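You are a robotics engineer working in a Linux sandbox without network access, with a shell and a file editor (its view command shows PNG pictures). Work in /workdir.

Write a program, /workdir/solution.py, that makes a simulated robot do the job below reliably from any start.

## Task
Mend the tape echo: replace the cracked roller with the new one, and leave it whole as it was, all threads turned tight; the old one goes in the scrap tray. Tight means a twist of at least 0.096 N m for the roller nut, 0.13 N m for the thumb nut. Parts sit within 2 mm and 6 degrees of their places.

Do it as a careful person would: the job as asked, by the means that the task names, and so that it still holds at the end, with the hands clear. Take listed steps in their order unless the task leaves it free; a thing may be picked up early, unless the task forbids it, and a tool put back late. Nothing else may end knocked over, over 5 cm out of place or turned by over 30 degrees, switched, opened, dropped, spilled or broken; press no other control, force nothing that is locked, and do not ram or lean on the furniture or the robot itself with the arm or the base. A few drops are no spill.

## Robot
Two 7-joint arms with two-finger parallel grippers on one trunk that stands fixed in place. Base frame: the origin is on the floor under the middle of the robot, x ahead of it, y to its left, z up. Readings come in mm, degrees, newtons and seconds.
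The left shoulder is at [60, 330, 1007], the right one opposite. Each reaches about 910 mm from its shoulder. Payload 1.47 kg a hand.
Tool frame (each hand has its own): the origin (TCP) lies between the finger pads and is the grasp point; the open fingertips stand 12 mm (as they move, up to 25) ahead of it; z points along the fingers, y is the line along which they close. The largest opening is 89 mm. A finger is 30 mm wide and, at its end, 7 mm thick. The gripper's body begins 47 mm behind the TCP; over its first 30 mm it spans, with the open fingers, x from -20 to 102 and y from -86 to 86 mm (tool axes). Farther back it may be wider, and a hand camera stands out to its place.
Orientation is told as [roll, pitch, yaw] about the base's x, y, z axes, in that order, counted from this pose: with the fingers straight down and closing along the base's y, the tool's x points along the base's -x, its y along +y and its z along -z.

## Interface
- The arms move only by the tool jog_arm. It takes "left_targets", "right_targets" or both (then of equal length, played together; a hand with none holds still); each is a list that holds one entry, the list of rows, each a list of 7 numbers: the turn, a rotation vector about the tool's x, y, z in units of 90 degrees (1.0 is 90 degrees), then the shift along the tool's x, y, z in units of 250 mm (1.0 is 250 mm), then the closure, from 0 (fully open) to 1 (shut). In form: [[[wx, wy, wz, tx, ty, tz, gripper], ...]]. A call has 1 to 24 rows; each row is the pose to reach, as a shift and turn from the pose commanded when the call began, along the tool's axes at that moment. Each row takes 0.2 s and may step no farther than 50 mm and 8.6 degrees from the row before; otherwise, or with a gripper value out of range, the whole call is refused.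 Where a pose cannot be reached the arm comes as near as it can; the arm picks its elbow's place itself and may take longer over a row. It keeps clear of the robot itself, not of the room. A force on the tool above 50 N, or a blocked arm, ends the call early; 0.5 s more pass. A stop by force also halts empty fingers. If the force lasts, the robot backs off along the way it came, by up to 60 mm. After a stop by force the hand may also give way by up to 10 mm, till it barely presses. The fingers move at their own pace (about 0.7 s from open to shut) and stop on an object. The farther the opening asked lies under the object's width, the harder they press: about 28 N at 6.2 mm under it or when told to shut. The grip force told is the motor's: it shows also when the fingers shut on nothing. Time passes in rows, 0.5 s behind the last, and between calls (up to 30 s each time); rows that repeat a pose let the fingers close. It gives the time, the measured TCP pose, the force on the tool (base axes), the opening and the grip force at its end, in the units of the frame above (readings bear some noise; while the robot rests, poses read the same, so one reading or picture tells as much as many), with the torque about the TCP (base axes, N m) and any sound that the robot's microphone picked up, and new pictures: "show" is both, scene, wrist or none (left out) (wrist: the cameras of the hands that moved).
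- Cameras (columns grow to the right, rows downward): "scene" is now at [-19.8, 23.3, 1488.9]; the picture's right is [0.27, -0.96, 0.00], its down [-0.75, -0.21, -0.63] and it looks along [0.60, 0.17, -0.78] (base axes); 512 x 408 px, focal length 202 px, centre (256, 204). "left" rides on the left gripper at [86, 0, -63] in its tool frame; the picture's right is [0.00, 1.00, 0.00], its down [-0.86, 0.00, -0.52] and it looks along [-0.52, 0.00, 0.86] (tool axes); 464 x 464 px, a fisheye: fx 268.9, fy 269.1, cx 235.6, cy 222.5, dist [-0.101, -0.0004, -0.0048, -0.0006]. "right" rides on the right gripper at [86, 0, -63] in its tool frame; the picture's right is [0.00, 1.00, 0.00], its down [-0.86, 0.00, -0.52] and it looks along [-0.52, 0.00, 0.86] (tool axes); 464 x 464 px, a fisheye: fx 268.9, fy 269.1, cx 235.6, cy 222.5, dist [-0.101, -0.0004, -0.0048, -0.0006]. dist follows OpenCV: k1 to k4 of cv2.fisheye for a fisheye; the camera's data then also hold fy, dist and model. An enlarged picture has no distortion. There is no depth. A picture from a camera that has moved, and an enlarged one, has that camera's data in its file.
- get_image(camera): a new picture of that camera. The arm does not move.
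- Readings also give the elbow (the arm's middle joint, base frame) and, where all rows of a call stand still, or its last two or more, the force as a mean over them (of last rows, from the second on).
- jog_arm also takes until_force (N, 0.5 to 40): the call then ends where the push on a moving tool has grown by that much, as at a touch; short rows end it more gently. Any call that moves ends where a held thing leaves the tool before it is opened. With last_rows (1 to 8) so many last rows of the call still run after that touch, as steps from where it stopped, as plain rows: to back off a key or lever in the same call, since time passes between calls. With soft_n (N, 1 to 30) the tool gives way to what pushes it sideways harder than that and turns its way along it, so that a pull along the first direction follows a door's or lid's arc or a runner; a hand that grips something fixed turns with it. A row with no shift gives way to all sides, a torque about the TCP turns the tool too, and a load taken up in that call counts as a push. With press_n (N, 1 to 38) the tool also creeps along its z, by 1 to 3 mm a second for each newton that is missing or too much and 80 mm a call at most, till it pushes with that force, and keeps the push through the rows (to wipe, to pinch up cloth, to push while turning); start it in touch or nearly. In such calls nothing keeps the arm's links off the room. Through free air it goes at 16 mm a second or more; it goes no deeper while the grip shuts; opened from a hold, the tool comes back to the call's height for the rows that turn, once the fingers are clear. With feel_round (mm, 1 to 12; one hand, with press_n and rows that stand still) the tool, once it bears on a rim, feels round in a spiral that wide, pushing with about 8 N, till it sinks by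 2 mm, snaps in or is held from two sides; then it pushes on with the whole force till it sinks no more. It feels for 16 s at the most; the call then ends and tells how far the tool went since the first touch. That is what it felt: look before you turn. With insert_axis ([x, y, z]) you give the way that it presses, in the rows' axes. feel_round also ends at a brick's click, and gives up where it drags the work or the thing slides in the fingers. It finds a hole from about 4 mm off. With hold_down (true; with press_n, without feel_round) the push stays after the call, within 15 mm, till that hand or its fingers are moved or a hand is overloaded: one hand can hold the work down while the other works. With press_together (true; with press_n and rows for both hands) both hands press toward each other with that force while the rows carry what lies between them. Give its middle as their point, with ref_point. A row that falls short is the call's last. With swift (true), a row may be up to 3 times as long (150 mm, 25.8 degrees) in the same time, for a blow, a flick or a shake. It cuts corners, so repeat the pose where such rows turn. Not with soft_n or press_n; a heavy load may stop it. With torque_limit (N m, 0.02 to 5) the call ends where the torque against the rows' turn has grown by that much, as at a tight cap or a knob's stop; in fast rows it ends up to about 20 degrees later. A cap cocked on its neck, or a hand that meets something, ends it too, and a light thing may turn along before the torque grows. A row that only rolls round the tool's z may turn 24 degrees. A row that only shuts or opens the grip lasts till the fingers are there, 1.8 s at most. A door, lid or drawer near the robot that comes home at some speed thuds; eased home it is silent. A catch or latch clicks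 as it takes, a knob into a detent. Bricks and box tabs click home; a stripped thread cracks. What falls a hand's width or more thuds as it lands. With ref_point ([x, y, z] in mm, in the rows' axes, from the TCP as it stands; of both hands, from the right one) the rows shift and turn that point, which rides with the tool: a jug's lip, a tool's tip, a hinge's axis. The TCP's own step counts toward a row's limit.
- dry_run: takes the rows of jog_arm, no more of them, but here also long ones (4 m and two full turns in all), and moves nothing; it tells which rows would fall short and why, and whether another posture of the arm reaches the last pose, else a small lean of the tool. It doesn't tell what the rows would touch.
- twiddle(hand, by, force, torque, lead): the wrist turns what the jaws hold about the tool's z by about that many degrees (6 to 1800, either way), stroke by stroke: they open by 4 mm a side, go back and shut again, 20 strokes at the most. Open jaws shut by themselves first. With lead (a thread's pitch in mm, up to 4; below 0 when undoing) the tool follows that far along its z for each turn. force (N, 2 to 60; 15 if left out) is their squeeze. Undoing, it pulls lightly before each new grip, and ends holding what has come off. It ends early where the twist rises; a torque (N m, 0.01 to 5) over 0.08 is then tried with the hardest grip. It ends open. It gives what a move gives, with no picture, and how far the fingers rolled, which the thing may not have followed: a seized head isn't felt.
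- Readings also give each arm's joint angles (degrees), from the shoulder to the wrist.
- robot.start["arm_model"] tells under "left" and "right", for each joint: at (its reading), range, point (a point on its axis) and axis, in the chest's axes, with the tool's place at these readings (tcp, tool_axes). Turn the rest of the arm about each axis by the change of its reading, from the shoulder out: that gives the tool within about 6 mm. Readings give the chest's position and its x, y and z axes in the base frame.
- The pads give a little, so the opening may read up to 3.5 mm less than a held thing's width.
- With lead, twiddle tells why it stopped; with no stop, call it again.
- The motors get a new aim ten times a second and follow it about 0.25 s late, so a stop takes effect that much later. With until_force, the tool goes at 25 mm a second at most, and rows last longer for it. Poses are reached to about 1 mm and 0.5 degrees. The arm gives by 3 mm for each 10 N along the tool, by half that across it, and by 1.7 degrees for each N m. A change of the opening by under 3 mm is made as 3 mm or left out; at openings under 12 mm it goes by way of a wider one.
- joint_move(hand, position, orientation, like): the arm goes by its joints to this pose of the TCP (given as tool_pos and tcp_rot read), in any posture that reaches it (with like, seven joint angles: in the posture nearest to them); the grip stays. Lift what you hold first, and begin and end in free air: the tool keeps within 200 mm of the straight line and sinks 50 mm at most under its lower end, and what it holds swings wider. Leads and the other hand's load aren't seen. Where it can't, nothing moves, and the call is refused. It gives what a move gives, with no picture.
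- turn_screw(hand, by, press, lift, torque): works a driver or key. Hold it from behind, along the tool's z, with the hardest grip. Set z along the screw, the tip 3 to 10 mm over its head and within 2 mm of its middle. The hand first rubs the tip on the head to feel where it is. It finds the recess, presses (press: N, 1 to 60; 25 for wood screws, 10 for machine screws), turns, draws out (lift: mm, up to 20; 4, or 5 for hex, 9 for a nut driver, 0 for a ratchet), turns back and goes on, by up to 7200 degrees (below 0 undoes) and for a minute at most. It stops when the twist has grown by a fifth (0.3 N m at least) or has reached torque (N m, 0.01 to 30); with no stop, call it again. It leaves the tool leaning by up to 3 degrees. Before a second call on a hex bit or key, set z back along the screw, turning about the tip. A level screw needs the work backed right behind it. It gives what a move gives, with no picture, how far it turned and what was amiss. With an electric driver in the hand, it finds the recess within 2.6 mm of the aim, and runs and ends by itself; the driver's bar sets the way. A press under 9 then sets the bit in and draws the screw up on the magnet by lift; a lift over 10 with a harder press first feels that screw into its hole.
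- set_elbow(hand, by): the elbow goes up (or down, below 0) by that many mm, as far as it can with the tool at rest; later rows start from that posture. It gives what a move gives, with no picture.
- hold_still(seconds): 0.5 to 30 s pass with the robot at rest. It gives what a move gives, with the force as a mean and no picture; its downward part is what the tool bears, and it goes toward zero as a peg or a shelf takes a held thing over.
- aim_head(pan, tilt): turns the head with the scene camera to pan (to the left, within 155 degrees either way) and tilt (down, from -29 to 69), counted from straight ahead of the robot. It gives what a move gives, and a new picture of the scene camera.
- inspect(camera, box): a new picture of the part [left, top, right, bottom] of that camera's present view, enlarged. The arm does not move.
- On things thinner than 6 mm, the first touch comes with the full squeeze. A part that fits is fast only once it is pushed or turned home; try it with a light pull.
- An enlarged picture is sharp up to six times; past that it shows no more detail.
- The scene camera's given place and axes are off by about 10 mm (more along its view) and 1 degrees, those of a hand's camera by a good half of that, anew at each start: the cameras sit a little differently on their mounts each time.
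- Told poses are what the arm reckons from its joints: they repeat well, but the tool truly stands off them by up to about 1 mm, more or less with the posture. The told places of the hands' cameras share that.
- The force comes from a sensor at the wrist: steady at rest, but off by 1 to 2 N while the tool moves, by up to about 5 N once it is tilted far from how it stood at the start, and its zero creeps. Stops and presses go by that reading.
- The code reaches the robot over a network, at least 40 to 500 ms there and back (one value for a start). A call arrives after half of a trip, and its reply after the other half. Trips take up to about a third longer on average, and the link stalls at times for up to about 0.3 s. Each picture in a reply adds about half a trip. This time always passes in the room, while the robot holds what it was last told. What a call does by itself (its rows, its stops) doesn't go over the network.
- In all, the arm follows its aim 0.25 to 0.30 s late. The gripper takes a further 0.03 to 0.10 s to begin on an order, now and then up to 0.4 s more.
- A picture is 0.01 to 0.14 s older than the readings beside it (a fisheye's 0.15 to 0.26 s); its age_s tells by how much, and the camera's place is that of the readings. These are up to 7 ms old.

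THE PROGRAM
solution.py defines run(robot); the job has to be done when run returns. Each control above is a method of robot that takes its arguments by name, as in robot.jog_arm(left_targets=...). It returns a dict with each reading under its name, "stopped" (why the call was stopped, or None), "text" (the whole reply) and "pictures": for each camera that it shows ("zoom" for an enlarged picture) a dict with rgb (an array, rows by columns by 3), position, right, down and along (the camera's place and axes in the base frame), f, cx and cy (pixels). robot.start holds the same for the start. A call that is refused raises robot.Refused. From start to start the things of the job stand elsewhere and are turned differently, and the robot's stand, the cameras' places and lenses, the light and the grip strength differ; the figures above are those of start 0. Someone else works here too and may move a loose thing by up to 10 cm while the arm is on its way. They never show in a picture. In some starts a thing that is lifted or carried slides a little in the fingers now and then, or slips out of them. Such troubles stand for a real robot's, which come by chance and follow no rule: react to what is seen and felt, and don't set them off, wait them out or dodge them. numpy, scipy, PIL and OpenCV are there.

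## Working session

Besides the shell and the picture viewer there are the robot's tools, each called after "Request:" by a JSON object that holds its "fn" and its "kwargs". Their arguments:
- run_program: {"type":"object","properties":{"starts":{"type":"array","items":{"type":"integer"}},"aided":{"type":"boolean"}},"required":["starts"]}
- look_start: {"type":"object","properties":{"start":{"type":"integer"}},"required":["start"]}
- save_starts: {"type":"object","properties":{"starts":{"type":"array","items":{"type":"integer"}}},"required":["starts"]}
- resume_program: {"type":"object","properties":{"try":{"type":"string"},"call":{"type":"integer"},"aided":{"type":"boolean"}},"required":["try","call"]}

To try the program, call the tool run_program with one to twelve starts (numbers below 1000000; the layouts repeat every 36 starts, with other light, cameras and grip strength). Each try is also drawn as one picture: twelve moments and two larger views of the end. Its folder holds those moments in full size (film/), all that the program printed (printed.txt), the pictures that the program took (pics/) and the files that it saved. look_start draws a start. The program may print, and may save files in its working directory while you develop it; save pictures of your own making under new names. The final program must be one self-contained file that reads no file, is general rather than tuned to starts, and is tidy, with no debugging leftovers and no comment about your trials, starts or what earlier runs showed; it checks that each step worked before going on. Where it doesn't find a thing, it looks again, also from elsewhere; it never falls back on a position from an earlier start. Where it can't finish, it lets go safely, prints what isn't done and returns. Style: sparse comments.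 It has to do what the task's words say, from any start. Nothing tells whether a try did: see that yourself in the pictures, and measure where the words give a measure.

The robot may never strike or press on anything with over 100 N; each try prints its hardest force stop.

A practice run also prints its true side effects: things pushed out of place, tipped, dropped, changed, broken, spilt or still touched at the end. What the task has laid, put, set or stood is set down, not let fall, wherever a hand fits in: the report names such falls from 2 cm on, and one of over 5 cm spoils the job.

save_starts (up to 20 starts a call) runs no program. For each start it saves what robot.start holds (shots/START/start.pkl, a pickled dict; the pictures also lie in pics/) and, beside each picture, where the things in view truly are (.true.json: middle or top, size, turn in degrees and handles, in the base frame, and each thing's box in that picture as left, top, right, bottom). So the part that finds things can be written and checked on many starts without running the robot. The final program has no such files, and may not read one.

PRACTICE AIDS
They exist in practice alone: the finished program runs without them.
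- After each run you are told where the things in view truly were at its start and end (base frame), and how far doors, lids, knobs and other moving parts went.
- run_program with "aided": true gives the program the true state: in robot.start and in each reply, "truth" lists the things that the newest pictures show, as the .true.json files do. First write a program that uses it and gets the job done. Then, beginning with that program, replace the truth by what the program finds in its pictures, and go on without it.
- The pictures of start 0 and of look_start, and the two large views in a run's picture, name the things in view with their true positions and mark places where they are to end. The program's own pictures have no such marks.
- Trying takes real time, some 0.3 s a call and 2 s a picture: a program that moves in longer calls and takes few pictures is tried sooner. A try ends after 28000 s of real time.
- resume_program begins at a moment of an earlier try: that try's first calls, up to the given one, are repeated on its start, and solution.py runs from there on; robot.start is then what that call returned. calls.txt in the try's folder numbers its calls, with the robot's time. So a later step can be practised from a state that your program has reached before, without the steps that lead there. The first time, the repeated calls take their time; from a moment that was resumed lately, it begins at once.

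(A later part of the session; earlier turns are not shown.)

```bash
cd /workdir; cat src/00_head.py src/05_parts.py src/10_view.py src/20_find.py
```

```text
"""Mend the tape echo: swap its cracked pinch roller for the new one and put it together again."""
from dataclasses import dataclass

import cv2
import numpy as np
from scipy.ndimage import gaussian_filter1d, maximum_filter
from scipy.optimize import least_squares
from scipy.spatial.transform import Rotation

UP = np.array([0.0, 0.0, 1.0])
DOWN = np.diag([-1.0, 1.0, -1.0])

# The echo's own frame lies on the table midway between the two studs, x to its back, y to its left (mm).
DECK, COVER_TOP, STUD_TIP, SPINDLE_TIP = 58.0, 99.0, 107.0, 89.2
STUD_Y, SPINDLE_Y = 75.0, -25.0
# Boxes as x from, x to, y from, y to, top.
BODY = (-60, 150, -150, 150, DECK)
CHAMBER = (62, 135, -102, 102, 73)
FITTINGS = ((-77, -60, -50, 50, 42), (17, 26, -105, 105, 76), (3, 18, 8, 63, 72), (-6, 6, 69, 81, STUD_TIP),
            (-6, 6, -81, -69, STUD_TIP), (-4, 4, -29, -21, SPINDLE_TIP))
TRAY_X, TRAY_Y, TRAY_FLOOR, TRAY_RIM = 45.0, 60.0, 4.0, 25.0
CARRY = 126.0
TRIES = 8


class Trouble(Exception):
    """A step has not worked out."""


def turn_z(yaw):
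    return Rotation.from_euler("z", yaw, degrees=True).as_matrix()


def apart(a, b):
    return float(np.hypot(a[0] - b[0], a[1] - b[1]))


def level(place, z):
    return np.array([place[0], place[1], z], float)


def circle(radius, count=96, y=0.0):
    """Points and outward normals along a circle."""
    angles = np.arange(count) * 2 * np.pi / count
    ways = np.stack([np.cos(angles), np.sin(angles), 0 * angles], -1)
    return np.array([radius * ways + [0, y, 0], ways])


def rectangle(x0, x1, y0, y1, pitch):
    """Points and outward normals along a rectangle."""
    xs, ys = np.arange(x0 + pitch / 2, x1, pitch), np.arange(y0 + pitch / 2, y1, pitch)
    edges = [((x, y, 0), (0, way, 0)) for y, way in ((y0, -1), (y1, 1)) for x in xs]
    edges += [((x, y, 0), (way, 0, 0)) for x, way in ((x0, -1), (x1, 1)) for y in ys]
    return np.array(edges, float).swapaxes(0, 1)


@dataclass(frozen=True, eq=False)
class Kind:
    width: float
    height: float
    edges: tuple            # the outlines on its top, the sharpest first
    face: float             # radius at which its colour is read
    warm: bool = False      # brass or orange rather than grey
    bite: float = 2.0       # height of the fingertips over its underside in a grip
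    aside: float = 0.0      # how far off the fingers' middle it is held, to spare the tape
    length: float = 0.0     # if it is not round
    hollow: float = 0.0     # depth of the recess under its top
    twist: float = 0.0      # N m to which it is tightened

    @property
    def span(self):
        """The length of its middle line."""
        return max(0.0, self.length - self.width)

    @property
    def opening(self):
        """The opening with which the fingers pass round it."""
        return self.width + 9


THUMB_NUT = Kind(24, 12, (circle(3.3), circle(11.1)), 7, twist=0.2)
ROLLER_NUT = Kind(21, 10, (circle(3.3), circle(9.9)), 6.5, warm=True, twist=0.15)
COLLAR = Kind(17, 8, (circle(8.5), circle(4.3)), 6)
OLD_ROLLER = Kind(27, 14, (circle(7.0), circle(13.0)), 10, warm=True, bite=7, aside=5)
NEW_ROLLER = Kind(27, 14, (circle(7.0), circle(13.0)), 10, bite=7, aside=5)
COVER = Kind(56, 15, (rectangle(-27.7, 27.7, -91.4, 91.4, 2),), 18, bite=3, length=184, hollow=12)


@dataclass(eq=False)
class Part:
    name: str
    kind: Kind
    seat: np.ndarray        # places are those of the middle of the underside
    tip: float              # level of the end of the stud or spindle that it sits on
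    place: np.ndarray
    yaw: float = 0.0
    fitted: bool = True
    lost: bool = False


def camera_axes(picture):
    return np.array([picture["right"], picture["down"], picture["along"]], float)


class View:
    """A picture with its camera; mount is the correction (turn in degrees, shift in mm, camera axes)."""

    def __init__(self, picture, mount=None):
        self.picture = picture
        self.rgb = np.ascontiguousarray(picture["rgb"], np.float32)
        told = camera_axes(picture)
        mount = np.zeros(6) if mount is None else mount
        self.axes = Rotation.from_rotvec(mount[:3], degrees=True).as_matrix().T @ told
        self.origin = np.array(picture["position"], float) + mount[3:] @ told
        self.focal = np.array([picture["f"], picture.get("fy", picture["f"])], float)
        self.centre = np.array([picture["cx"], picture["cy"]], float) - 0.5
        self.bend = picture["dist"] if picture.get("model") == "fisheye" else None

    def project(self, points):
        v = (np.asarray(points, float) - self.origin) @ self.axes.T
        side = np.maximum(np.hypot(v[..., 0], v[..., 1]), 1e-9)
        angle = np.arctan2(side, v[..., 2])
        if self.bend is None:
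            spread = np.tan(np.minimum(angle, 1.5))
        else:
            spread = angle * (1 + sum(k * angle ** (2 * i + 2) for i, k in enumerate(self.bend)))
            spread = np.where(angle < 1.02, spread, 10.0)
        return self.centre + self.focal * v[..., :2] * (spread / side)[..., None]

    def inside(self, pixels, margin=1):
        rows, cols = self.rgb.shape[:2]
        return np.all((pixels >= margin) & (pixels <= np.array([cols, rows]) - 1 - margin), -1)

    def sample(self, points):
        """Colours at points of the room, and which of them the picture shows."""
        pixels = self.project(points)
        grid = pixels.reshape(-1, pixels.shape[-2], 2).astype(np.float32)
        colours = cv2.remap(self.rgb, grid, None, cv2.INTER_LINEAR, borderMode=cv2.BORDER_REPLICATE)
        return colours.reshape(pixels.shape[:-1] + (3,)), self.inside(pixels)

    def grain(self, point):
        """Millimetres per pixel at a point."""
        return np.linalg.norm(np.asarray(point) - self.origin) / self.focal[0]


def level_grid(centre, half, step):
    n = int(np.ceil(half / step))
    x, y = np.meshgrid(*[np.arange(-n, n + 1) * step] * 2, indexing="ij")
    return np.asarray(centre, float) + np.stack([x, y, 0 * x], -1)


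def edge_field(colours, shown):
    """Edge strength, levelled off to 0..1, times the doubled angle of the edge's normal."""
    soft = cv2.GaussianBlur(np.sqrt(colours + 4), (0, 0), 1.1)
    gx, gy = np.gradient(soft, axis=(0, 1))
    field = ((gx + 1j * gy) ** 2).sum(-1)
    size = np.abs(field)
    floor = max(6 * np.median(size[shown]), 0.004) if shown.any() else 1.0
    return field / (size + floor) * cv2.erode(shown.astype(np.uint8), np.ones((5, 5), np.uint8))


def match_edges(field, offsets, normals):
    """Summed agreement of the field with a shape's edges (offsets in cells), for each cell as the shape's origin."""
    n = int(np.ceil(np.abs(offsets).max())) + 1
    kernel = np.zeros((2 * n + 1, 2 * n + 1), complex)
    cells = np.rint(offsets).astype(int) + n
    np.add.at(kernel, (cells[:, 0], cells[:, 1]), (normals[:, 0] + 1j * normals[:, 1]) ** 2)
    return sum(cv2.filter2D(np.float32(f(field)), -1, np.float32(f(kernel)), borderType=cv2.BORDER_CONSTANT)
               for f in (np.real, np.imag))


def match_shape(view, layers, centre, half, step, yaws, count=1):
    """The best scores, places and yaws of a shape, given as (height, edges) layers over the level of centre."""
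    size = max(np.linalg.norm(edges[0], axis=1).max() for _, edges in layers)
    total = sum(len(edges[0]) for _, edges in layers)
    grid = level_grid(centre, half + size + 3 * step, step)
    fields = [edge_field(*view.sample(grid + height * UP)) for height, _ in layers]
    scores = np.array([sum(match_edges(field, points @ turn_z(yaw).T / step, normals @ turn_z(yaw).T)
                           for field, (_, (points, normals)) in zip(fields, layers)) / total for yaw in yaws])
    score = np.where(np.abs(grid - centre).max(-1) <= half, scores.max(0), -1)
    peaks = score == maximum_filter(score, 2 * int(4 / step) + 3)
    order = np.argsort(-score[peaks])[:count]
    return list(zip(score[peaks][order], grid[peaks][order], np.asarray(yaws, float)[scores.argmax(0)[peaks][order]]))


def edge_offsets(view, points, normals, band):
    """How far along its normal each point is from the picture's nearest strong edge, and how clear that is."""
    step = max(0.04, 0.5 * view.grain(points.mean(0)))
    n = int(np.ceil(band / step)) + 3
    offsets = np.arange(-n, n + 1) * step
    colours, shown = view.sample(points[:, None] + normals[:, None] * offsets[:, None])
    slope = np.linalg.norm(gaussian_filter1d(colours, 1.5, axis=1, order=1, mode="nearest"), axis=-1)
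    slope[~shown.all(1)] = 0
    k = 3 + (slope * np.exp(-0.5 * (offsets / band) ** 2))[:, 3:-3].argmax(1)
    a, b, c = (slope[np.arange(len(points)), k + i] for i in (-1, 0, 1))
    fine = np.clip(0.5 * (a - c) / np.minimum(a - 2 * b + c, -1e-6), -1, 1)
    return offsets[k] + step * fine, np.minimum(b / (0.5 * np.median(b) + 0.3), 1), step


def fit_edges(view, edges, place, yaw, slack):
    """Move a flat shape onto the picture's edges. Gives its shift (mm), turn (degrees) and swell (mm) as seven
    numbers, held back by their slack, and the share of its edges that agree."""
    change, hold = np.zeros(7), np.diag(0.04 / np.square(slack))
    for band in (1.0, 0.7, 0.5, 0.5):
        turn = Rotation.from_rotvec(change[3:6], degrees=True).as_matrix() @ turn_z(yaw)
        normals = edges[1] @ turn.T
        arms = edges[0] @ turn.T + change[6] * normals
        rays = place + change[:3] + arms - view.origin
        offsets, clear, step = edge_offsets(view, view.origin + rays, normals, band)
        ways = normals - turn[:, 2] * ((normals * rays).sum(1) / (rays @ turn[:, 2]))[:, None]
        design = np.column_stack([ways, np.radians(np.cross(arms, ways)), np.ones(len(ways))])
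        update = np.zeros(7)
        for spread in (band, 0.3, 0.2, 0.12, 0.12):
            weight = clear / (1 + ((offsets - design @ update) / max(spread, step)) ** 2) ** 2
            update = np.linalg.solve(design.T @ (design * weight[:, None]) + hold,
                                     design.T @ (weight * offsets) - hold @ change)
        change += update
    return change, weight.mean()


def match_echo(view, centre, half, rises, yaws, step):
    """Score, place and yaw of the closed tape echo."""
    top = np.hstack([rectangle(-28, 28, -92, 92, 6), circle(11.5, 12, STUD_Y), circle(11.5, 12, -STUD_Y)])
    layers = [(DECK, rectangle(-55, 145, -141, 141, 6)), (COVER_TOP + 4, top)]
    return max((match_shape(view, layers, centre + rise * UP, half, step, yaws)[0] for rise in rises),
               key=lambda found: found[0])


def refine_echo(view, centre, yaw):
    return match_echo(view, centre, 25, np.arange(-20, 21, 4), yaw + np.arange(-4, 4.1, 1), 2.5)


def match_part(view, kind, place, yaw, half, count, swing=5):
    """The likeliest places and yaws of a part on the level of place, with their scores."""
    step = max(0.35, 0.8 * view.grain(place), (kind.length + half) / 250 if kind.length else 0)
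    yaws = yaw + np.arange(-swing, swing + 0.1, 0.6 * step) if kind.length else [yaw]
    return match_shape(view, [(kind.height, np.hstack(kind.edges))], place, half, step, yaws, count)


def has_colour(view, kind, top):
    red, _, blue = np.median(view.sample(top + circle(kind.face, 24)[0])[0], 0)
    warmth = (red - blue) / (red + blue + 6)
    return warmth > 0.17 if kind.warm else warmth < 0.28


def sight(view, kind, place, yaw, half):
    """The place and yaw of a part on the level of place and no farther from it than half, or None."""
    slack = (3, 3, 0.01, 0.01, 0.01, 2 if kind.length else 0.01, 0.5)
    for score, found, turned in match_part(view, kind, place, yaw, half, 3):
        top = found + kind.height * UP
        change, share = fit_edges(view, kind.edges[0], top, turned, slack)
        if score > 0.22 and share > 0.3 and abs(change[6]) < 0.6 and has_colour(view, kind, top):
            return level(found + change[:3], place[2]), turned + change[5]
    return None


def find_rise(view, kind, seat, yaw, highest):
    """How high a part that is threaded on its stud or spindle sits over its seat, or None."""
    rises = np.arange(-1, highest, 1.0)
    matches = [match_part(view, kind, seat + rise * UP, yaw, 1.1, 1, 0) for rise in rises]
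    score, found, _ = max(sum(matches, []), key=lambda match: match[0], default=(0, seat, yaw))
    top = level(seat, found[2] + kind.height)
    slack = (0.5, 0.5, 3, 1, 1, 1, 0.01) if kind.length else (0.15, 0.15, 3, 0.01, 0.01, 0.01, 0.5)
    change, share = fit_edges(view, kind.edges[0], top, yaw, slack)
    if score > 0.2 and share > 0.3 and np.hypot(*change[:2]) < 2 and has_colour(view, kind, top):
        return found[2] - seat[2] + change[2] + kind.span / 2 * abs(np.radians(change[3:5] @ turn_z(yaw)[:2, 0]))
    return None


def find_lie(view, kind, place, yaw):
    """The shift (mm) and turn (degrees) of a part's top from where it should be, as six numbers, or None."""
    slack = (3, 3, 3, 5, 5, 3 if kind.length else 0.01, 0.01)
    for score, found, turned in match_part(view, kind, place, yaw, 8, 1):
        change, share = fit_edges(view, np.hstack(kind.edges), found + kind.height * UP, turned, slack)
        if score > 0.2 and share > 0.3:
            return change[:6] + np.r_[found - place, 0, 0, turned - yaw]
    return None


def find_tray(view, centre, half):
    """The middle of the red tray's floor and its yaw, or None."""
    step = 3
    grid = level_grid(centre + 0.7 * TRAY_RIM * UP, half, step)
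    colours, shown = view.sample(grid)
    red = shown & (colours[..., 0] > 2.1 * colours[..., 1:].max(-1) + 8)
    red = cv2.morphologyEx(red.astype(np.uint8), cv2.MORPH_OPEN, np.ones((3, 3), np.uint8))
    for contour in cv2.findContours(red, cv2.RETR_EXTERNAL, cv2.CHAIN_APPROX_SIMPLE)[0]:
        (col, row), sides, angle = cv2.minAreaRect(contour)
        if 1.55 * TRAY_X < min(sides) * step and 1.65 * TRAY_Y < max(sides) * step < 2.5 * TRAY_Y:
            return level(grid[round(row), round(col)], centre[2] + TRAY_FLOOR), 90 * (sides[0] < sides[1]) - angle
    return None


def table_colour(view, grid, sample):
    """Which cells show the same colour as most of the sample cells."""
    colours, shown = view.sample(grid)
    hue = np.log(cv2.blur(colours, (3, 3)) + 6)
    hue -= hue.mean(-1, keepdims=True)
    return shown & (np.linalg.norm(hue - np.median(hue[shown & sample], 0), axis=-1) < 0.2)


def fit_mount(sightings, top):
    """A hand camera's mount and the place of a mark at known height, from its pixel in several pictures."""
    def misfit(x):
        views = [View(picture, x[:6]) for picture, _ in sightings]
        errors = [(view.project(level(x[6:], top[2])) - pixel) * view.grain(top)
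                  for view, (_, pixel) in zip(views, sightings)]
        return np.concatenate(errors + [0.13 * x[:3], 0.016 * x[3:6]])

    fit = least_squares(misfit, np.r_[np.zeros(6), top[:2]], loss="soft_l1", f_scale=0.2)
    return fit.x[:6], level(fit.x[6:], top[2]), float(np.median(np.abs(fit.fun[:-6])))
```

```bash
cd /workdir; cat src/30_hand.py src/40_bench.py
```

```text
def fingertip(opening):
    """How far the fingertips stand ahead of the TCP."""
    return np.sqrt(56.9 ** 2 - (opening / 2 - 8) ** 2) - 31.65


def grip_point(kind):
    """Where the middle of a gripped part's underside lies in the tool's frame."""
    return np.array([kind.aside, 0, fingertip(kind.width) + kind.bite])


def gripper_points(opening):
    """Points of the tool's frame that fill the undersides of fingers, knuckles, body and camera, and its sight line."""
    half = opening / 2
    slabs = ((-15, 15, half + 8, fingertip(opening)), (-15, 15, half + 15, 0), (-19, 19, half + 42, -15),
             (-20, 105, 86, -45), (-45, 135, 86, -75), (15, 25, 8, 0), (30, 45, 5, -15), (45, 60, 3, -30))
    return np.array([(x, y, z) for x0, x1, side, z in slabs
                     for x in np.linspace(x0, x1, 2 + (x1 - x0) // 12) for y in np.linspace(-side, side, 13)])


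class Hand:
    """One arm. Its pose is the place of a working point, the turn about the upright (counted the way that
    the wrist has room for) and a lean that lengthens its reach."""

    WRIST_REACH, WRIST_OUT, WRIST_UP = 645.0, 76.0, 247.0
    REST_TURN, REST_JOINTS = 40, [0, -3, 0, 115, 0, 68, -140]

    def __init__(self, robot, side):
        self.robot, self.side, self.reply = robot, side, robot.start
        self.sign = 1 if side == "left" else -1
        joint = np.array(robot.start["arm_model"][side]["point"][0])
        self.shoulder = np.array(robot.start["chest position"]) + joint @ np.array(robot.start["chest axes"])
        self.rest_place = self.shoulder + [460, 0, 0]
        self.lens = robot.start["pictures"][side]
        tcp, axes = self.measured()
        self.eye = camera_axes(self.lens) @ (self.lens["position"] - tcp)
        self.lens_pose = tcp, axes
        self.mount = np.zeros(6)
        self.point = np.zeros(3)
        self.closure = 0.0
        self.load = None
        self.settled = True
        self.pose = self.measured_pose()

    def read(self, name):
        return self.reply[f"{self.side}_{name}"]

    def measured(self):
        turn = Rotation.from_euler("xyz", self.read("tcp_rot"), degrees=True).as_matrix()
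        return np.array(self.read("tool_pos"), float), turn @ DOWN

    def measured_pose(self):
        tcp, axes = self.measured()
        tilt = np.cross(axes[:, 2], UP)
        lean = np.degrees(tilt / np.sinc(np.arcsin(np.linalg.norm(tilt)) / np.pi))
        upright = Rotation.from_rotvec(-lean, degrees=True).as_matrix() @ axes @ DOWN
        turn = self.sign * np.degrees(np.arctan2(upright[1, 0], upright[0, 0]))
        turn += 360 * round((self.read("joint angles")[6] + 160 - turn) / 360)
        return np.r_[tcp, turn, lean]

    def attitude(self, turn, lean):
        return Rotation.from_rotvec(lean, degrees=True).as_matrix() @ turn_z(self.sign * turn) @ DOWN

    @property
    def turn(self):
        return self.pose[3]

    @property
    def lean(self):
        return self.pose[4:]

    @property
    def place(self):
        return self.pose[:3] + self.attitude(self.turn, self.lean) @ self.point

    @property
    def actual(self):
        tcp, axes = self.measured()
        return tcp + axes @ self.point

    def lean_for(self, place, turn):
        """The least lean with which the working point gets to place."""
        away = place - self.attitude(turn, np.zeros(3)) @ (self.point * [1, 1, 0]) - self.shoulder
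        angles = np.radians(np.arange(0, 45, 0.25))
        length = self.WRIST_UP + self.point[2]
        out = np.hypot(*away[:2]) - self.WRIST_OUT * np.cos(angles) - length * np.sin(angles)
        up = away[2] + length * np.cos(angles) - self.WRIST_OUT * np.sin(angles)
        angle = angles[np.maximum(np.hypot(out, up), self.WRIST_REACH).argmin()]
        return np.degrees(angle) * np.cross(away, UP) / np.hypot(*away[:2])

    def turn_range(self, place):
        away = place - self.shoulder
        inward = -self.sign * np.degrees(np.arctan2(away[1], away[0]))
        return 10 - inward, 335 - inward

    def take(self, reply):
        self.reply, self.settled = reply, False
        if self.load and not self.holds(self.load):
            self.pose = self.measured_pose()
            raise Trouble(f"the {self.load.name} has slipped out of the fingers")

    def jog(self, rows, **options):
        self.take(self.robot.jog_arm(**{f"{self.side}_targets": [np.array(rows).tolist()]}, **options))

    def settle(self):
        """Let the arm come to rest, and draw the commanded pose toward the measured one."""
        if not self.settled:
            self.take(self.robot.hold_still(seconds=0.5))
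            miss = self.measured_pose() - self.pose
            self.pose = self.pose + miss * (1 if np.abs(miss).max() > 1 else 0.35)
            self.settled = True

    def go(self, place=None, turn=None, lean=None, step=40.0, hold=0, **guard):
        """Move the working point in a straight line; tells whether a guard has ended the move."""
        place = self.place if place is None else place
        turn = self.turn if turn is None else turn
        begin = np.r_[self.place, self.turn, self.lean]
        way = np.r_[place, turn, self.lean_for(place, turn) if lean is None else lean] - begin
        count = int(max(np.linalg.norm(way[:3]) / step, (abs(way[3]) + np.linalg.norm(way[4:])) / 8)) + 1
        shares = np.minimum(np.arange(1, count + hold + 1) / count, 1)

        def pose_at(share):
            pose = begin + share * way
            return np.r_[pose[:3] - self.attitude(pose[3], pose[4:]) @ self.point, pose[3:]]

        for stretch in np.array_split(shares, (len(shares) + 20) // 21):
            self.jog([self.row(pose_at(share)) for share in stretch], **guard)
            stopped, self.pose = self.reply["stopped"], pose_at(stretch[-1])
            miss = np.linalg.norm(self.measured()[0] - self.pose[:3])
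            if stopped and "until_force" in guard:
                self.pose = pose_at((self.actual - begin[:3]) @ way[:3] / (way[:3] @ way[:3]))
            elif stopped or miss > 3 or "press_n" in guard:
                self.pose = self.measured_pose()
            if not guard and (stopped or miss > 15):
                raise Trouble(f"the {self.side} hand did not get where it should ({stopped or 'out of reach'})")
            if stopped:
                return True
        return False

    def row(self, pose):
        axes = self.attitude(self.turn, self.lean)
        turn = Rotation.from_matrix(axes.T @ self.attitude(pose[3], pose[4:])).as_rotvec(degrees=True)
        return [*turn / 90, *(pose[:3] - self.pose[:3]) @ axes / 250, self.closure]

    def straighten(self):
        """Bring the elbow back over the arm's line once it has wandered off."""
        joints = self.read("joint angles")
        if abs(joints[2]) > 30 and joints[1] > 15:
            self.take(self.robot.set_elbow(hand=self.side, by=150))

    def rest(self):
        """From free air, take up the posture that leaves the joints most room."""
        if np.abs(np.subtract(self.read("joint angles"), self.REST_JOINTS)).max() > 20:
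            self.take(self.robot.joint_move(hand=self.side, position=self.rest_place.tolist(),
                                            orientation=[0, 0, self.sign * self.REST_TURN], like=self.REST_JOINTS))
            self.pose = np.r_[self.rest_place, self.REST_TURN, 0, 0, 0]

    def fingers(self, opening):
        self.closure = float(np.clip(1 - opening / 89, 0, 1))
        self.jog([[0] * 6 + [self.closure]] * 2)

    def holds(self, part):
        return self.read("finger_force") > 5 and abs(self.read("opening") - part.kind.width) < 4

    def twiddle(self, by, **options):
        self.take(self.robot.twiddle(hand=self.side, by=by, force=20, lead=float(np.sign(by)), **options))
        self.closure = 1.0 if self.read("finger_force") > 5 else 1 - self.read("opening") / 89
        self.pose = self.measured_pose()

    def view(self, picture):
        """The picture, with its camera set where the tool's own readings put it."""
        return View(dict(picture, position=self.measured()[0] + self.eye @ camera_axes(picture)), self.mount)

    def survey(self):
        self.settle()
        return self.view(self.robot.get_image(camera=self.side)["pictures"][self.side])

    def look(self, centre, half, length=0.0, yaw=0.0):
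        """An enlarged picture of what lies within half of a point, or of a line of that length through it."""
        self.settle()
        (tcp, axes), (lens_tcp, lens_axes), lens = self.measured(), self.lens_pose, View(self.lens, self.mount)
        points = centre + np.vstack([circle(half, 12, y)[0] for y in (-length / 2, length / 2)]) @ turn_z(yaw).T
        points = lens_tcp + (points - tcp) @ axes @ lens_axes.T
        ends = np.array(lens.rgb.shape[1::-1])
        pixels = np.clip(lens.project(points), 0, ends)
        size = int(np.clip(np.ptp(pixels, axis=0).max(), 78, 400))
        left, top = np.clip((pixels.min(0) + pixels.max(0) - size) / 2, 0, ends - size).astype(int).tolist()
        box = [left, top, left + size, top + size]
        return self.view(dict(self.robot.inspect(camera=self.side, box=box)["pictures"]["zoom"], box=box))

    def look_again(self, view):
        """The same enlargement anew, as if the hand had not moved since."""
        zoom = self.robot.inspect(camera=self.side, box=view.picture["box"])["pictures"]["zoom"]
        return View(dict(view.picture, rgb=zoom["rgb"]), self.mount)


class Bench:
    """What is known of the echo and the table, and the looking that keeps it true."""

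    # The hand's turn, and where the thumb nut lies off its fingertips (tool axes).
    CALIBRATION = ((30, 0, 0, 16), (30, -70, 0, 30), (30, 20, 60, 50), (30, 20, -60, 50), (120, 0, 0, 16),
                   (210, 0, 0, 16), (210, 70, 0, 30), (210, 0, 0, 70))

    def __init__(self, robot):
        self.hands = [Hand(robot, "left"), Hand(robot, "right")]
        self.busy = None
        self.origin, self.yaw = None, 0.0
        self.parts, self.tray, self.tray_yaw = [], None, 0.0
        self.grid = self.bare = None

    def at(self, x, y, z):
        return self.origin + turn_z(self.yaw) @ [x, y, z]

    def local(self, points):
        return (points - self.origin) @ turn_z(self.yaw)

    def use(self, hand):
        if self.busy not in (None, hand):
            self.rest(self.busy)
        self.busy = hand
        return hand

    def nearest(self, place):
        return min(self.hands, key=lambda hand: apart(hand.shoulder, place))

    def rise(self, hand):
        if self.origin is not None and hand.place[2] < self.origin[2] + CARRY - 2:
            hand.go(level(hand.place, self.origin[2] + CARRY), step=25)

    def over(self, hand, place, turn, height=CARRY):
        self.rise(hand)
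        hand.go(level(place, self.origin[2] + height), turn, step=30)
        hand.straighten()

    def rest(self, hand):
        self.rise(hand)
        hand.go(hand.rest_place - hand.point[2] * UP, hand.REST_TURN)
        hand.rest()

    def boxes(self, but=None):
        """Everything that stands on the table, as boxes in the echo's frame."""
        boxes = [BODY, CHAMBER, *FITTINGS]
        things = []
        if self.tray is not None:
            walls = rectangle(3 - TRAY_X, TRAY_X - 3, 3 - TRAY_Y, TRAY_Y - 3, 12)[0] @ turn_z(self.tray_yaw).T
            things = [(self.tray, TRAY_X - 15, 0)] + [(self.tray + wall, 6, TRAY_RIM - TRAY_FLOOR) for wall in walls]
        for part in self.parts:
            if part is not but and not part.lost:
                half = part.kind.span / 2
                things += [(part.place + turn_z(part.yaw) @ [0, y, 0], part.kind.width / 2, part.kind.height)
                           for y in np.linspace(-half, half, 1 + int(half / 16))]
        for place, half, height in things:
            x, y, z = self.local(place)
            boxes.append((x - half, x + half, y - half, y + half, z + height))
        return np.array(boxes)

    def gaps(self, points, but=None):
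        """Distance of each point from the nearest thing on the table."""
        x, y, z = np.moveaxis(self.local(points), -1, 0)
        gaps = np.full(x.shape, np.inf)
        for x0, x1, y0, y1, top in self.boxes(but):
            outside = np.maximum([np.maximum(x0 - x, x - x1), np.maximum(y0 - y, y - y1), z - top], 0)
            gaps = np.minimum(gaps, np.linalg.norm(outside, axis=0))
        return gaps

    def support(self, place):
        """The height over the table at which a loose thing would lie there."""
        x, y, _ = self.local(place)
        tops = [top for x0, x1, y0, y1, top in (BODY, CHAMBER) if x0 < x < x1 and y0 < y < y1]
        if self.tray is not None and np.all(np.abs((place - self.tray) @ turn_z(self.tray_yaw))[:2] < (TRAY_X, TRAY_Y)):
            tops.append(TRAY_FLOOR)
        for part in self.parts:
            offset = np.abs((place - part.place) @ turn_z(part.yaw))
            if not part.lost and offset[0] < part.kind.width / 2 and offset[1] < part.kind.length / 2:
                tops.append(part.place[2] + part.kind.height - self.origin[2])
        return max(tops, default=0.0)

    def find_echo(self):
        ahead = np.mean([hand.shoulder for hand in self.hands], 0) + [640, 0, -260]
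        views = [View(hand.lens) for hand in self.hands]
        for side in (0, 150, -150, None):
            found = []
            for view in views:
                _, place, yaw = match_echo(view, ahead, 350, np.arange(-90, 91, 15), np.arange(-42, 43, 3), 5)
                found.append(refine_echo(view, place, yaw))
            for _, place, yaw in sorted(found, key=lambda guess: -guess[0]):
                hand = self.use(self.nearest(place))
                hand.go(level(place - [40, 0, 0], max(place[2] + 280, ahead[2] + 260)), 30)
                score, place, yaw = refine_echo(hand.survey(), place, yaw)
                if score > 0.4:
                    self.origin, self.yaw = place, yaw
                    return
            if side is not None:
                hand = self.use(self.nearest(ahead + [0, side, 0]))
                hand.go(ahead + [-130, side, 330], 30)
                views = [hand.survey()]
        raise Trouble("the tape echo is nowhere to be seen")

    def calibrate(self, hand):
        """Find how the hand's camera sits, from a thumb nut that is touched and then seen from several sides.
        Gives the place of that nut."""
        self.use(hand).point = np.array([0, 0, fingertip(8)])
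        nut, tall = self.at(0, hand.sign * STUD_Y, COVER_TOP), THUMB_NUT.height * UP
        self.over(hand, nut - [30, 0, 0], 30, COVER_TOP + 67)
        seen = sight(hand.look(nut + tall, 38), THUMB_NUT, nut, 0, 22)
        if seen is None:
            raise Trouble("a thumb nut is not to be seen")
        top = seen[0] + tall
        hand.fingers(8)
        hand.go(top + 20 * UP)
        if not hand.go(top - 20 * UP, step=1.6, until_force=2.5):
            raise Trouble("a thumb nut is not to be felt")
        top[2] = hand.actual[2] - THUMB_NUT.width / 2 * np.radians(np.linalg.norm(hand.lean))
        hand.go(top + 16 * UP)
        hand.fingers(70)
        sightings = []
        for turn, *offset in self.CALIBRATION:
            hand.go(top - hand.attitude(turn, np.zeros(3)) @ offset, turn)
            hand.straighten()
            view = hand.look(top, 28)
            seen = sight(view, THUMB_NUT, top - tall, 0, 14)
            if seen is not None:
                sightings.append((view.picture, view.project(seen[0] + tall)))
        if len(sightings) < 6:
            raise Trouble("a thumb nut is not to be seen from all sides")
        mount, top, misfit = fit_mount(sightings, top)
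        if misfit > 0.4:
            raise Trouble(f"the {hand.side} camera's pictures do not agree")
        hand.mount = mount
        self.origin = top - tall - turn_z(self.yaw) @ [0, hand.sign * STUD_Y, COVER_TOP]
        return top - tall

    def map_table(self, roller):
        """Note where the table is bare, where the tray stands and where the new roller seems to be."""
        self.grid = level_grid(self.origin, 520, 5)
        self.bare = np.zeros(self.grid.shape[:2], bool)
        gaps, best = self.gaps(self.grid), 0.0
        for hand in sorted(self.hands, key=lambda hand: hand is not self.busy):
            self.use(hand).fingers(89)
            self.over(hand, self.at(-60, hand.sign * 260, 0), 30, 220)
            view = hand.survey()
            self.bare |= table_colour(view, self.grid, (gaps > 15) & (gaps < 80))
            if self.tray is None:
                self.tray, self.tray_yaw = find_tray(view, self.origin, 520) or (None, 0.0)
            centre = level(hand.place + [50, 0, 0], self.origin[2])
            for score, place, _ in match_part(view, roller.kind, centre, 0, 260, 12):
                if score > best and self.support(place) == 0:
                    best, roller.place, roller.lost = score, place, False

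    def look_at(self, hand, kind, place, yaw, half):
        return hand.look(place + kind.height * UP, kind.width / 2 + half + 3, kind.span, yaw)

    def measure(self, hand, part, half=14):
        """Correct the part's place from a close picture; gives that picture, or None if the part is not there."""
        view = self.look_at(hand, part.kind, part.place, part.yaw, half)
        seen = sight(view, part.kind, part.place, part.yaw, half)
        if seen is None:
            return None
        part.place, part.yaw = seen
        return view

    def gauge(self, hand, part):
        """How high the part sits over its seat; None unless it is on its stud or spindle."""
        highest = part.tip - part.seat[2] - part.kind.hollow + 2
        view = self.look_at(hand, part.kind, part.seat + highest / 2 * UP, self.yaw, highest / 2 + 4)
        return find_rise(view, part.kind, part.seat, self.yaw, highest)

    def guesses(self, view, part, centre):
        """Places and yaws at which the part seems to lie near centre, on whatever is under it."""
        others = [other for other in self.parts if other is not part and not other.lost and not other.kind.length]
        found = []
        for height in {self.support(spot) for spot in level_grid(centre, 105, 15).reshape(-1, 3)}:
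            matches = match_part(view, part.kind, level(centre, self.origin[2] + height), self.yaw, 110, 4, 80)
            found += [(score, place, yaw) for score, place, yaw in matches
                      if score > 0.2 and abs(self.support(place) - height) < 1
                      and all(apart(place, other.place) > 10 for other in others)]
        return [guess[1:] for guess in sorted(found, key=lambda guess: -guess[0])[:3]]

    def search(self, part):
        """Look for a part that has been moved or has fallen, outward from where it was last."""
        last = part.place
        part.fitted, part.lost = False, True
        if apart(last, part.seat) < 15:
            hand = self.use(self.nearest(part.seat))
            hand.fingers(70)
            self.over(hand, part.seat, self.seat_turn(hand, part))
            rise = self.gauge(hand, part)
            if rise is not None:
                part.place, part.yaw, part.fitted, part.lost = part.seat + rise * UP, self.yaw, True, False
                return
        tiles = [self.at(x, y, 0) for x in (-90, 40, 170) for y in np.arange(-520, 521, 130)]
        for centre in [last] + sorted(tiles, key=lambda tile: apart(tile, last)):
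            hand = self.use(self.nearest(centre))
            hand.fingers(89)
            stand = [min(centre[0] + 30, self.origin[0] + 40), np.clip(centre[1], -450, 450)]
            self.over(hand, stand, 30, 200)
            view = hand.look(level(centre, self.origin[2] + self.support(centre)), 125 + part.kind.length / 2)
            for part.place, part.yaw in self.guesses(view, part, centre):
                if self.measure(hand, part, 8):
                    part.lost = False
                    return
        part.place = last
        raise Trouble(f"the {part.name} is nowhere to be seen")

    def spot_tray(self, hand):
        """Bring the hand over the tray, wherever that stands now."""
        tiles = [self.at(-40, hand.sign * y, 0) for y in (280, 400, 150)]
        for centre in [self.tray, self.tray] * (self.tray is not None) + tiles:
            for _ in range(3):
                self.over(hand, centre, 30)
                seen = find_tray(hand.survey(), level(centre, self.origin[2]), 300)
                if seen is None:
                    break
                self.tray, self.tray_yaw = seen
                if apart(self.tray, centre) < 15:
                    return
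                centre = self.tray
        raise Trouble("the scrap tray is nowhere to be seen")

    def seat_turn(self, hand, part):
        """The turn at which the fingers go in beside the tape, or across the cover."""
        return hand.sign * self.yaw + (90 if part.kind.length else 180)

    def best_grip(self, hand, part, place, yaw, asides=(-6, 6, -11, 11)):
        """The hand's turn and the part's offset in the fingers that leave most room for a grip, and that room."""
        kind, (least, most) = part.kind, hand.turn_range(place)
        turns = hand.sign * yaw + np.array([90, 270]) if kind.length else hand.sign * self.yaw + np.arange(-40, 361, 10)
        points = gripper_points(kind.opening) - grip_point(kind)
        rated = []
        for aside in (kind.aside, *asides):
            for turn in turns[(least < turns) & (turns < most)]:
                lean = hand.lean_for(place, turn)
                axes = hand.attitude(turn, lean)
                room = min(self.gaps(place + (points + [kind.aside - aside, 0, 0]) @ axes.T, part).min(), 20)
                rated.append((room - 0.02 * abs(turn - 40) - abs(lean @ axes[:, 0]), turn, aside, room))
            roomy = [grip for grip in rated if grip[-1] > 3]
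            if roomy:
                return max(roomy)[1:]
        return max(rated, key=lambda grip: grip[-1])[1:]

    def free_spot(self, hand, part, hands):
        """A bare place near the hand at which to lay the part, within easy reach of the given hands."""
        free = self.bare & (self.gaps(self.grid, part) > 8)
        room = cv2.distanceTransform(free.astype(np.uint8), cv2.DIST_L2, 5) * 5
        half = part.kind.span / 2
        shifts = [np.rint(turn_z(self.yaw)[:2, 1] * y / 5).astype(int) for y in np.linspace(-half, half, 5)]
        room = np.min([np.roll(room, shift, (0, 1)) for shift in shifts], 0) - part.kind.width / 2
        usable = (room > 20) & (self.local(self.grid)[..., 0] < 40)
        for other in hands:
            reach = np.linalg.norm((self.grid - other.shoulder)[..., :2], axis=-1)
            usable &= (reach > 400) & (reach < 680)
        cost = np.linalg.norm((self.grid - hand.place)[..., :2], axis=-1) - 6 * np.minimum(room, 60)
        for place in self.grid[usable][np.argsort(cost[usable])][:600:4]:
            turn, _, gap = self.best_grip(hand, part, place, self.yaw, ())
            if gap > 10:
                return place, turn
        raise Trouble(f"there is no room to lay the {part.name} down")
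```

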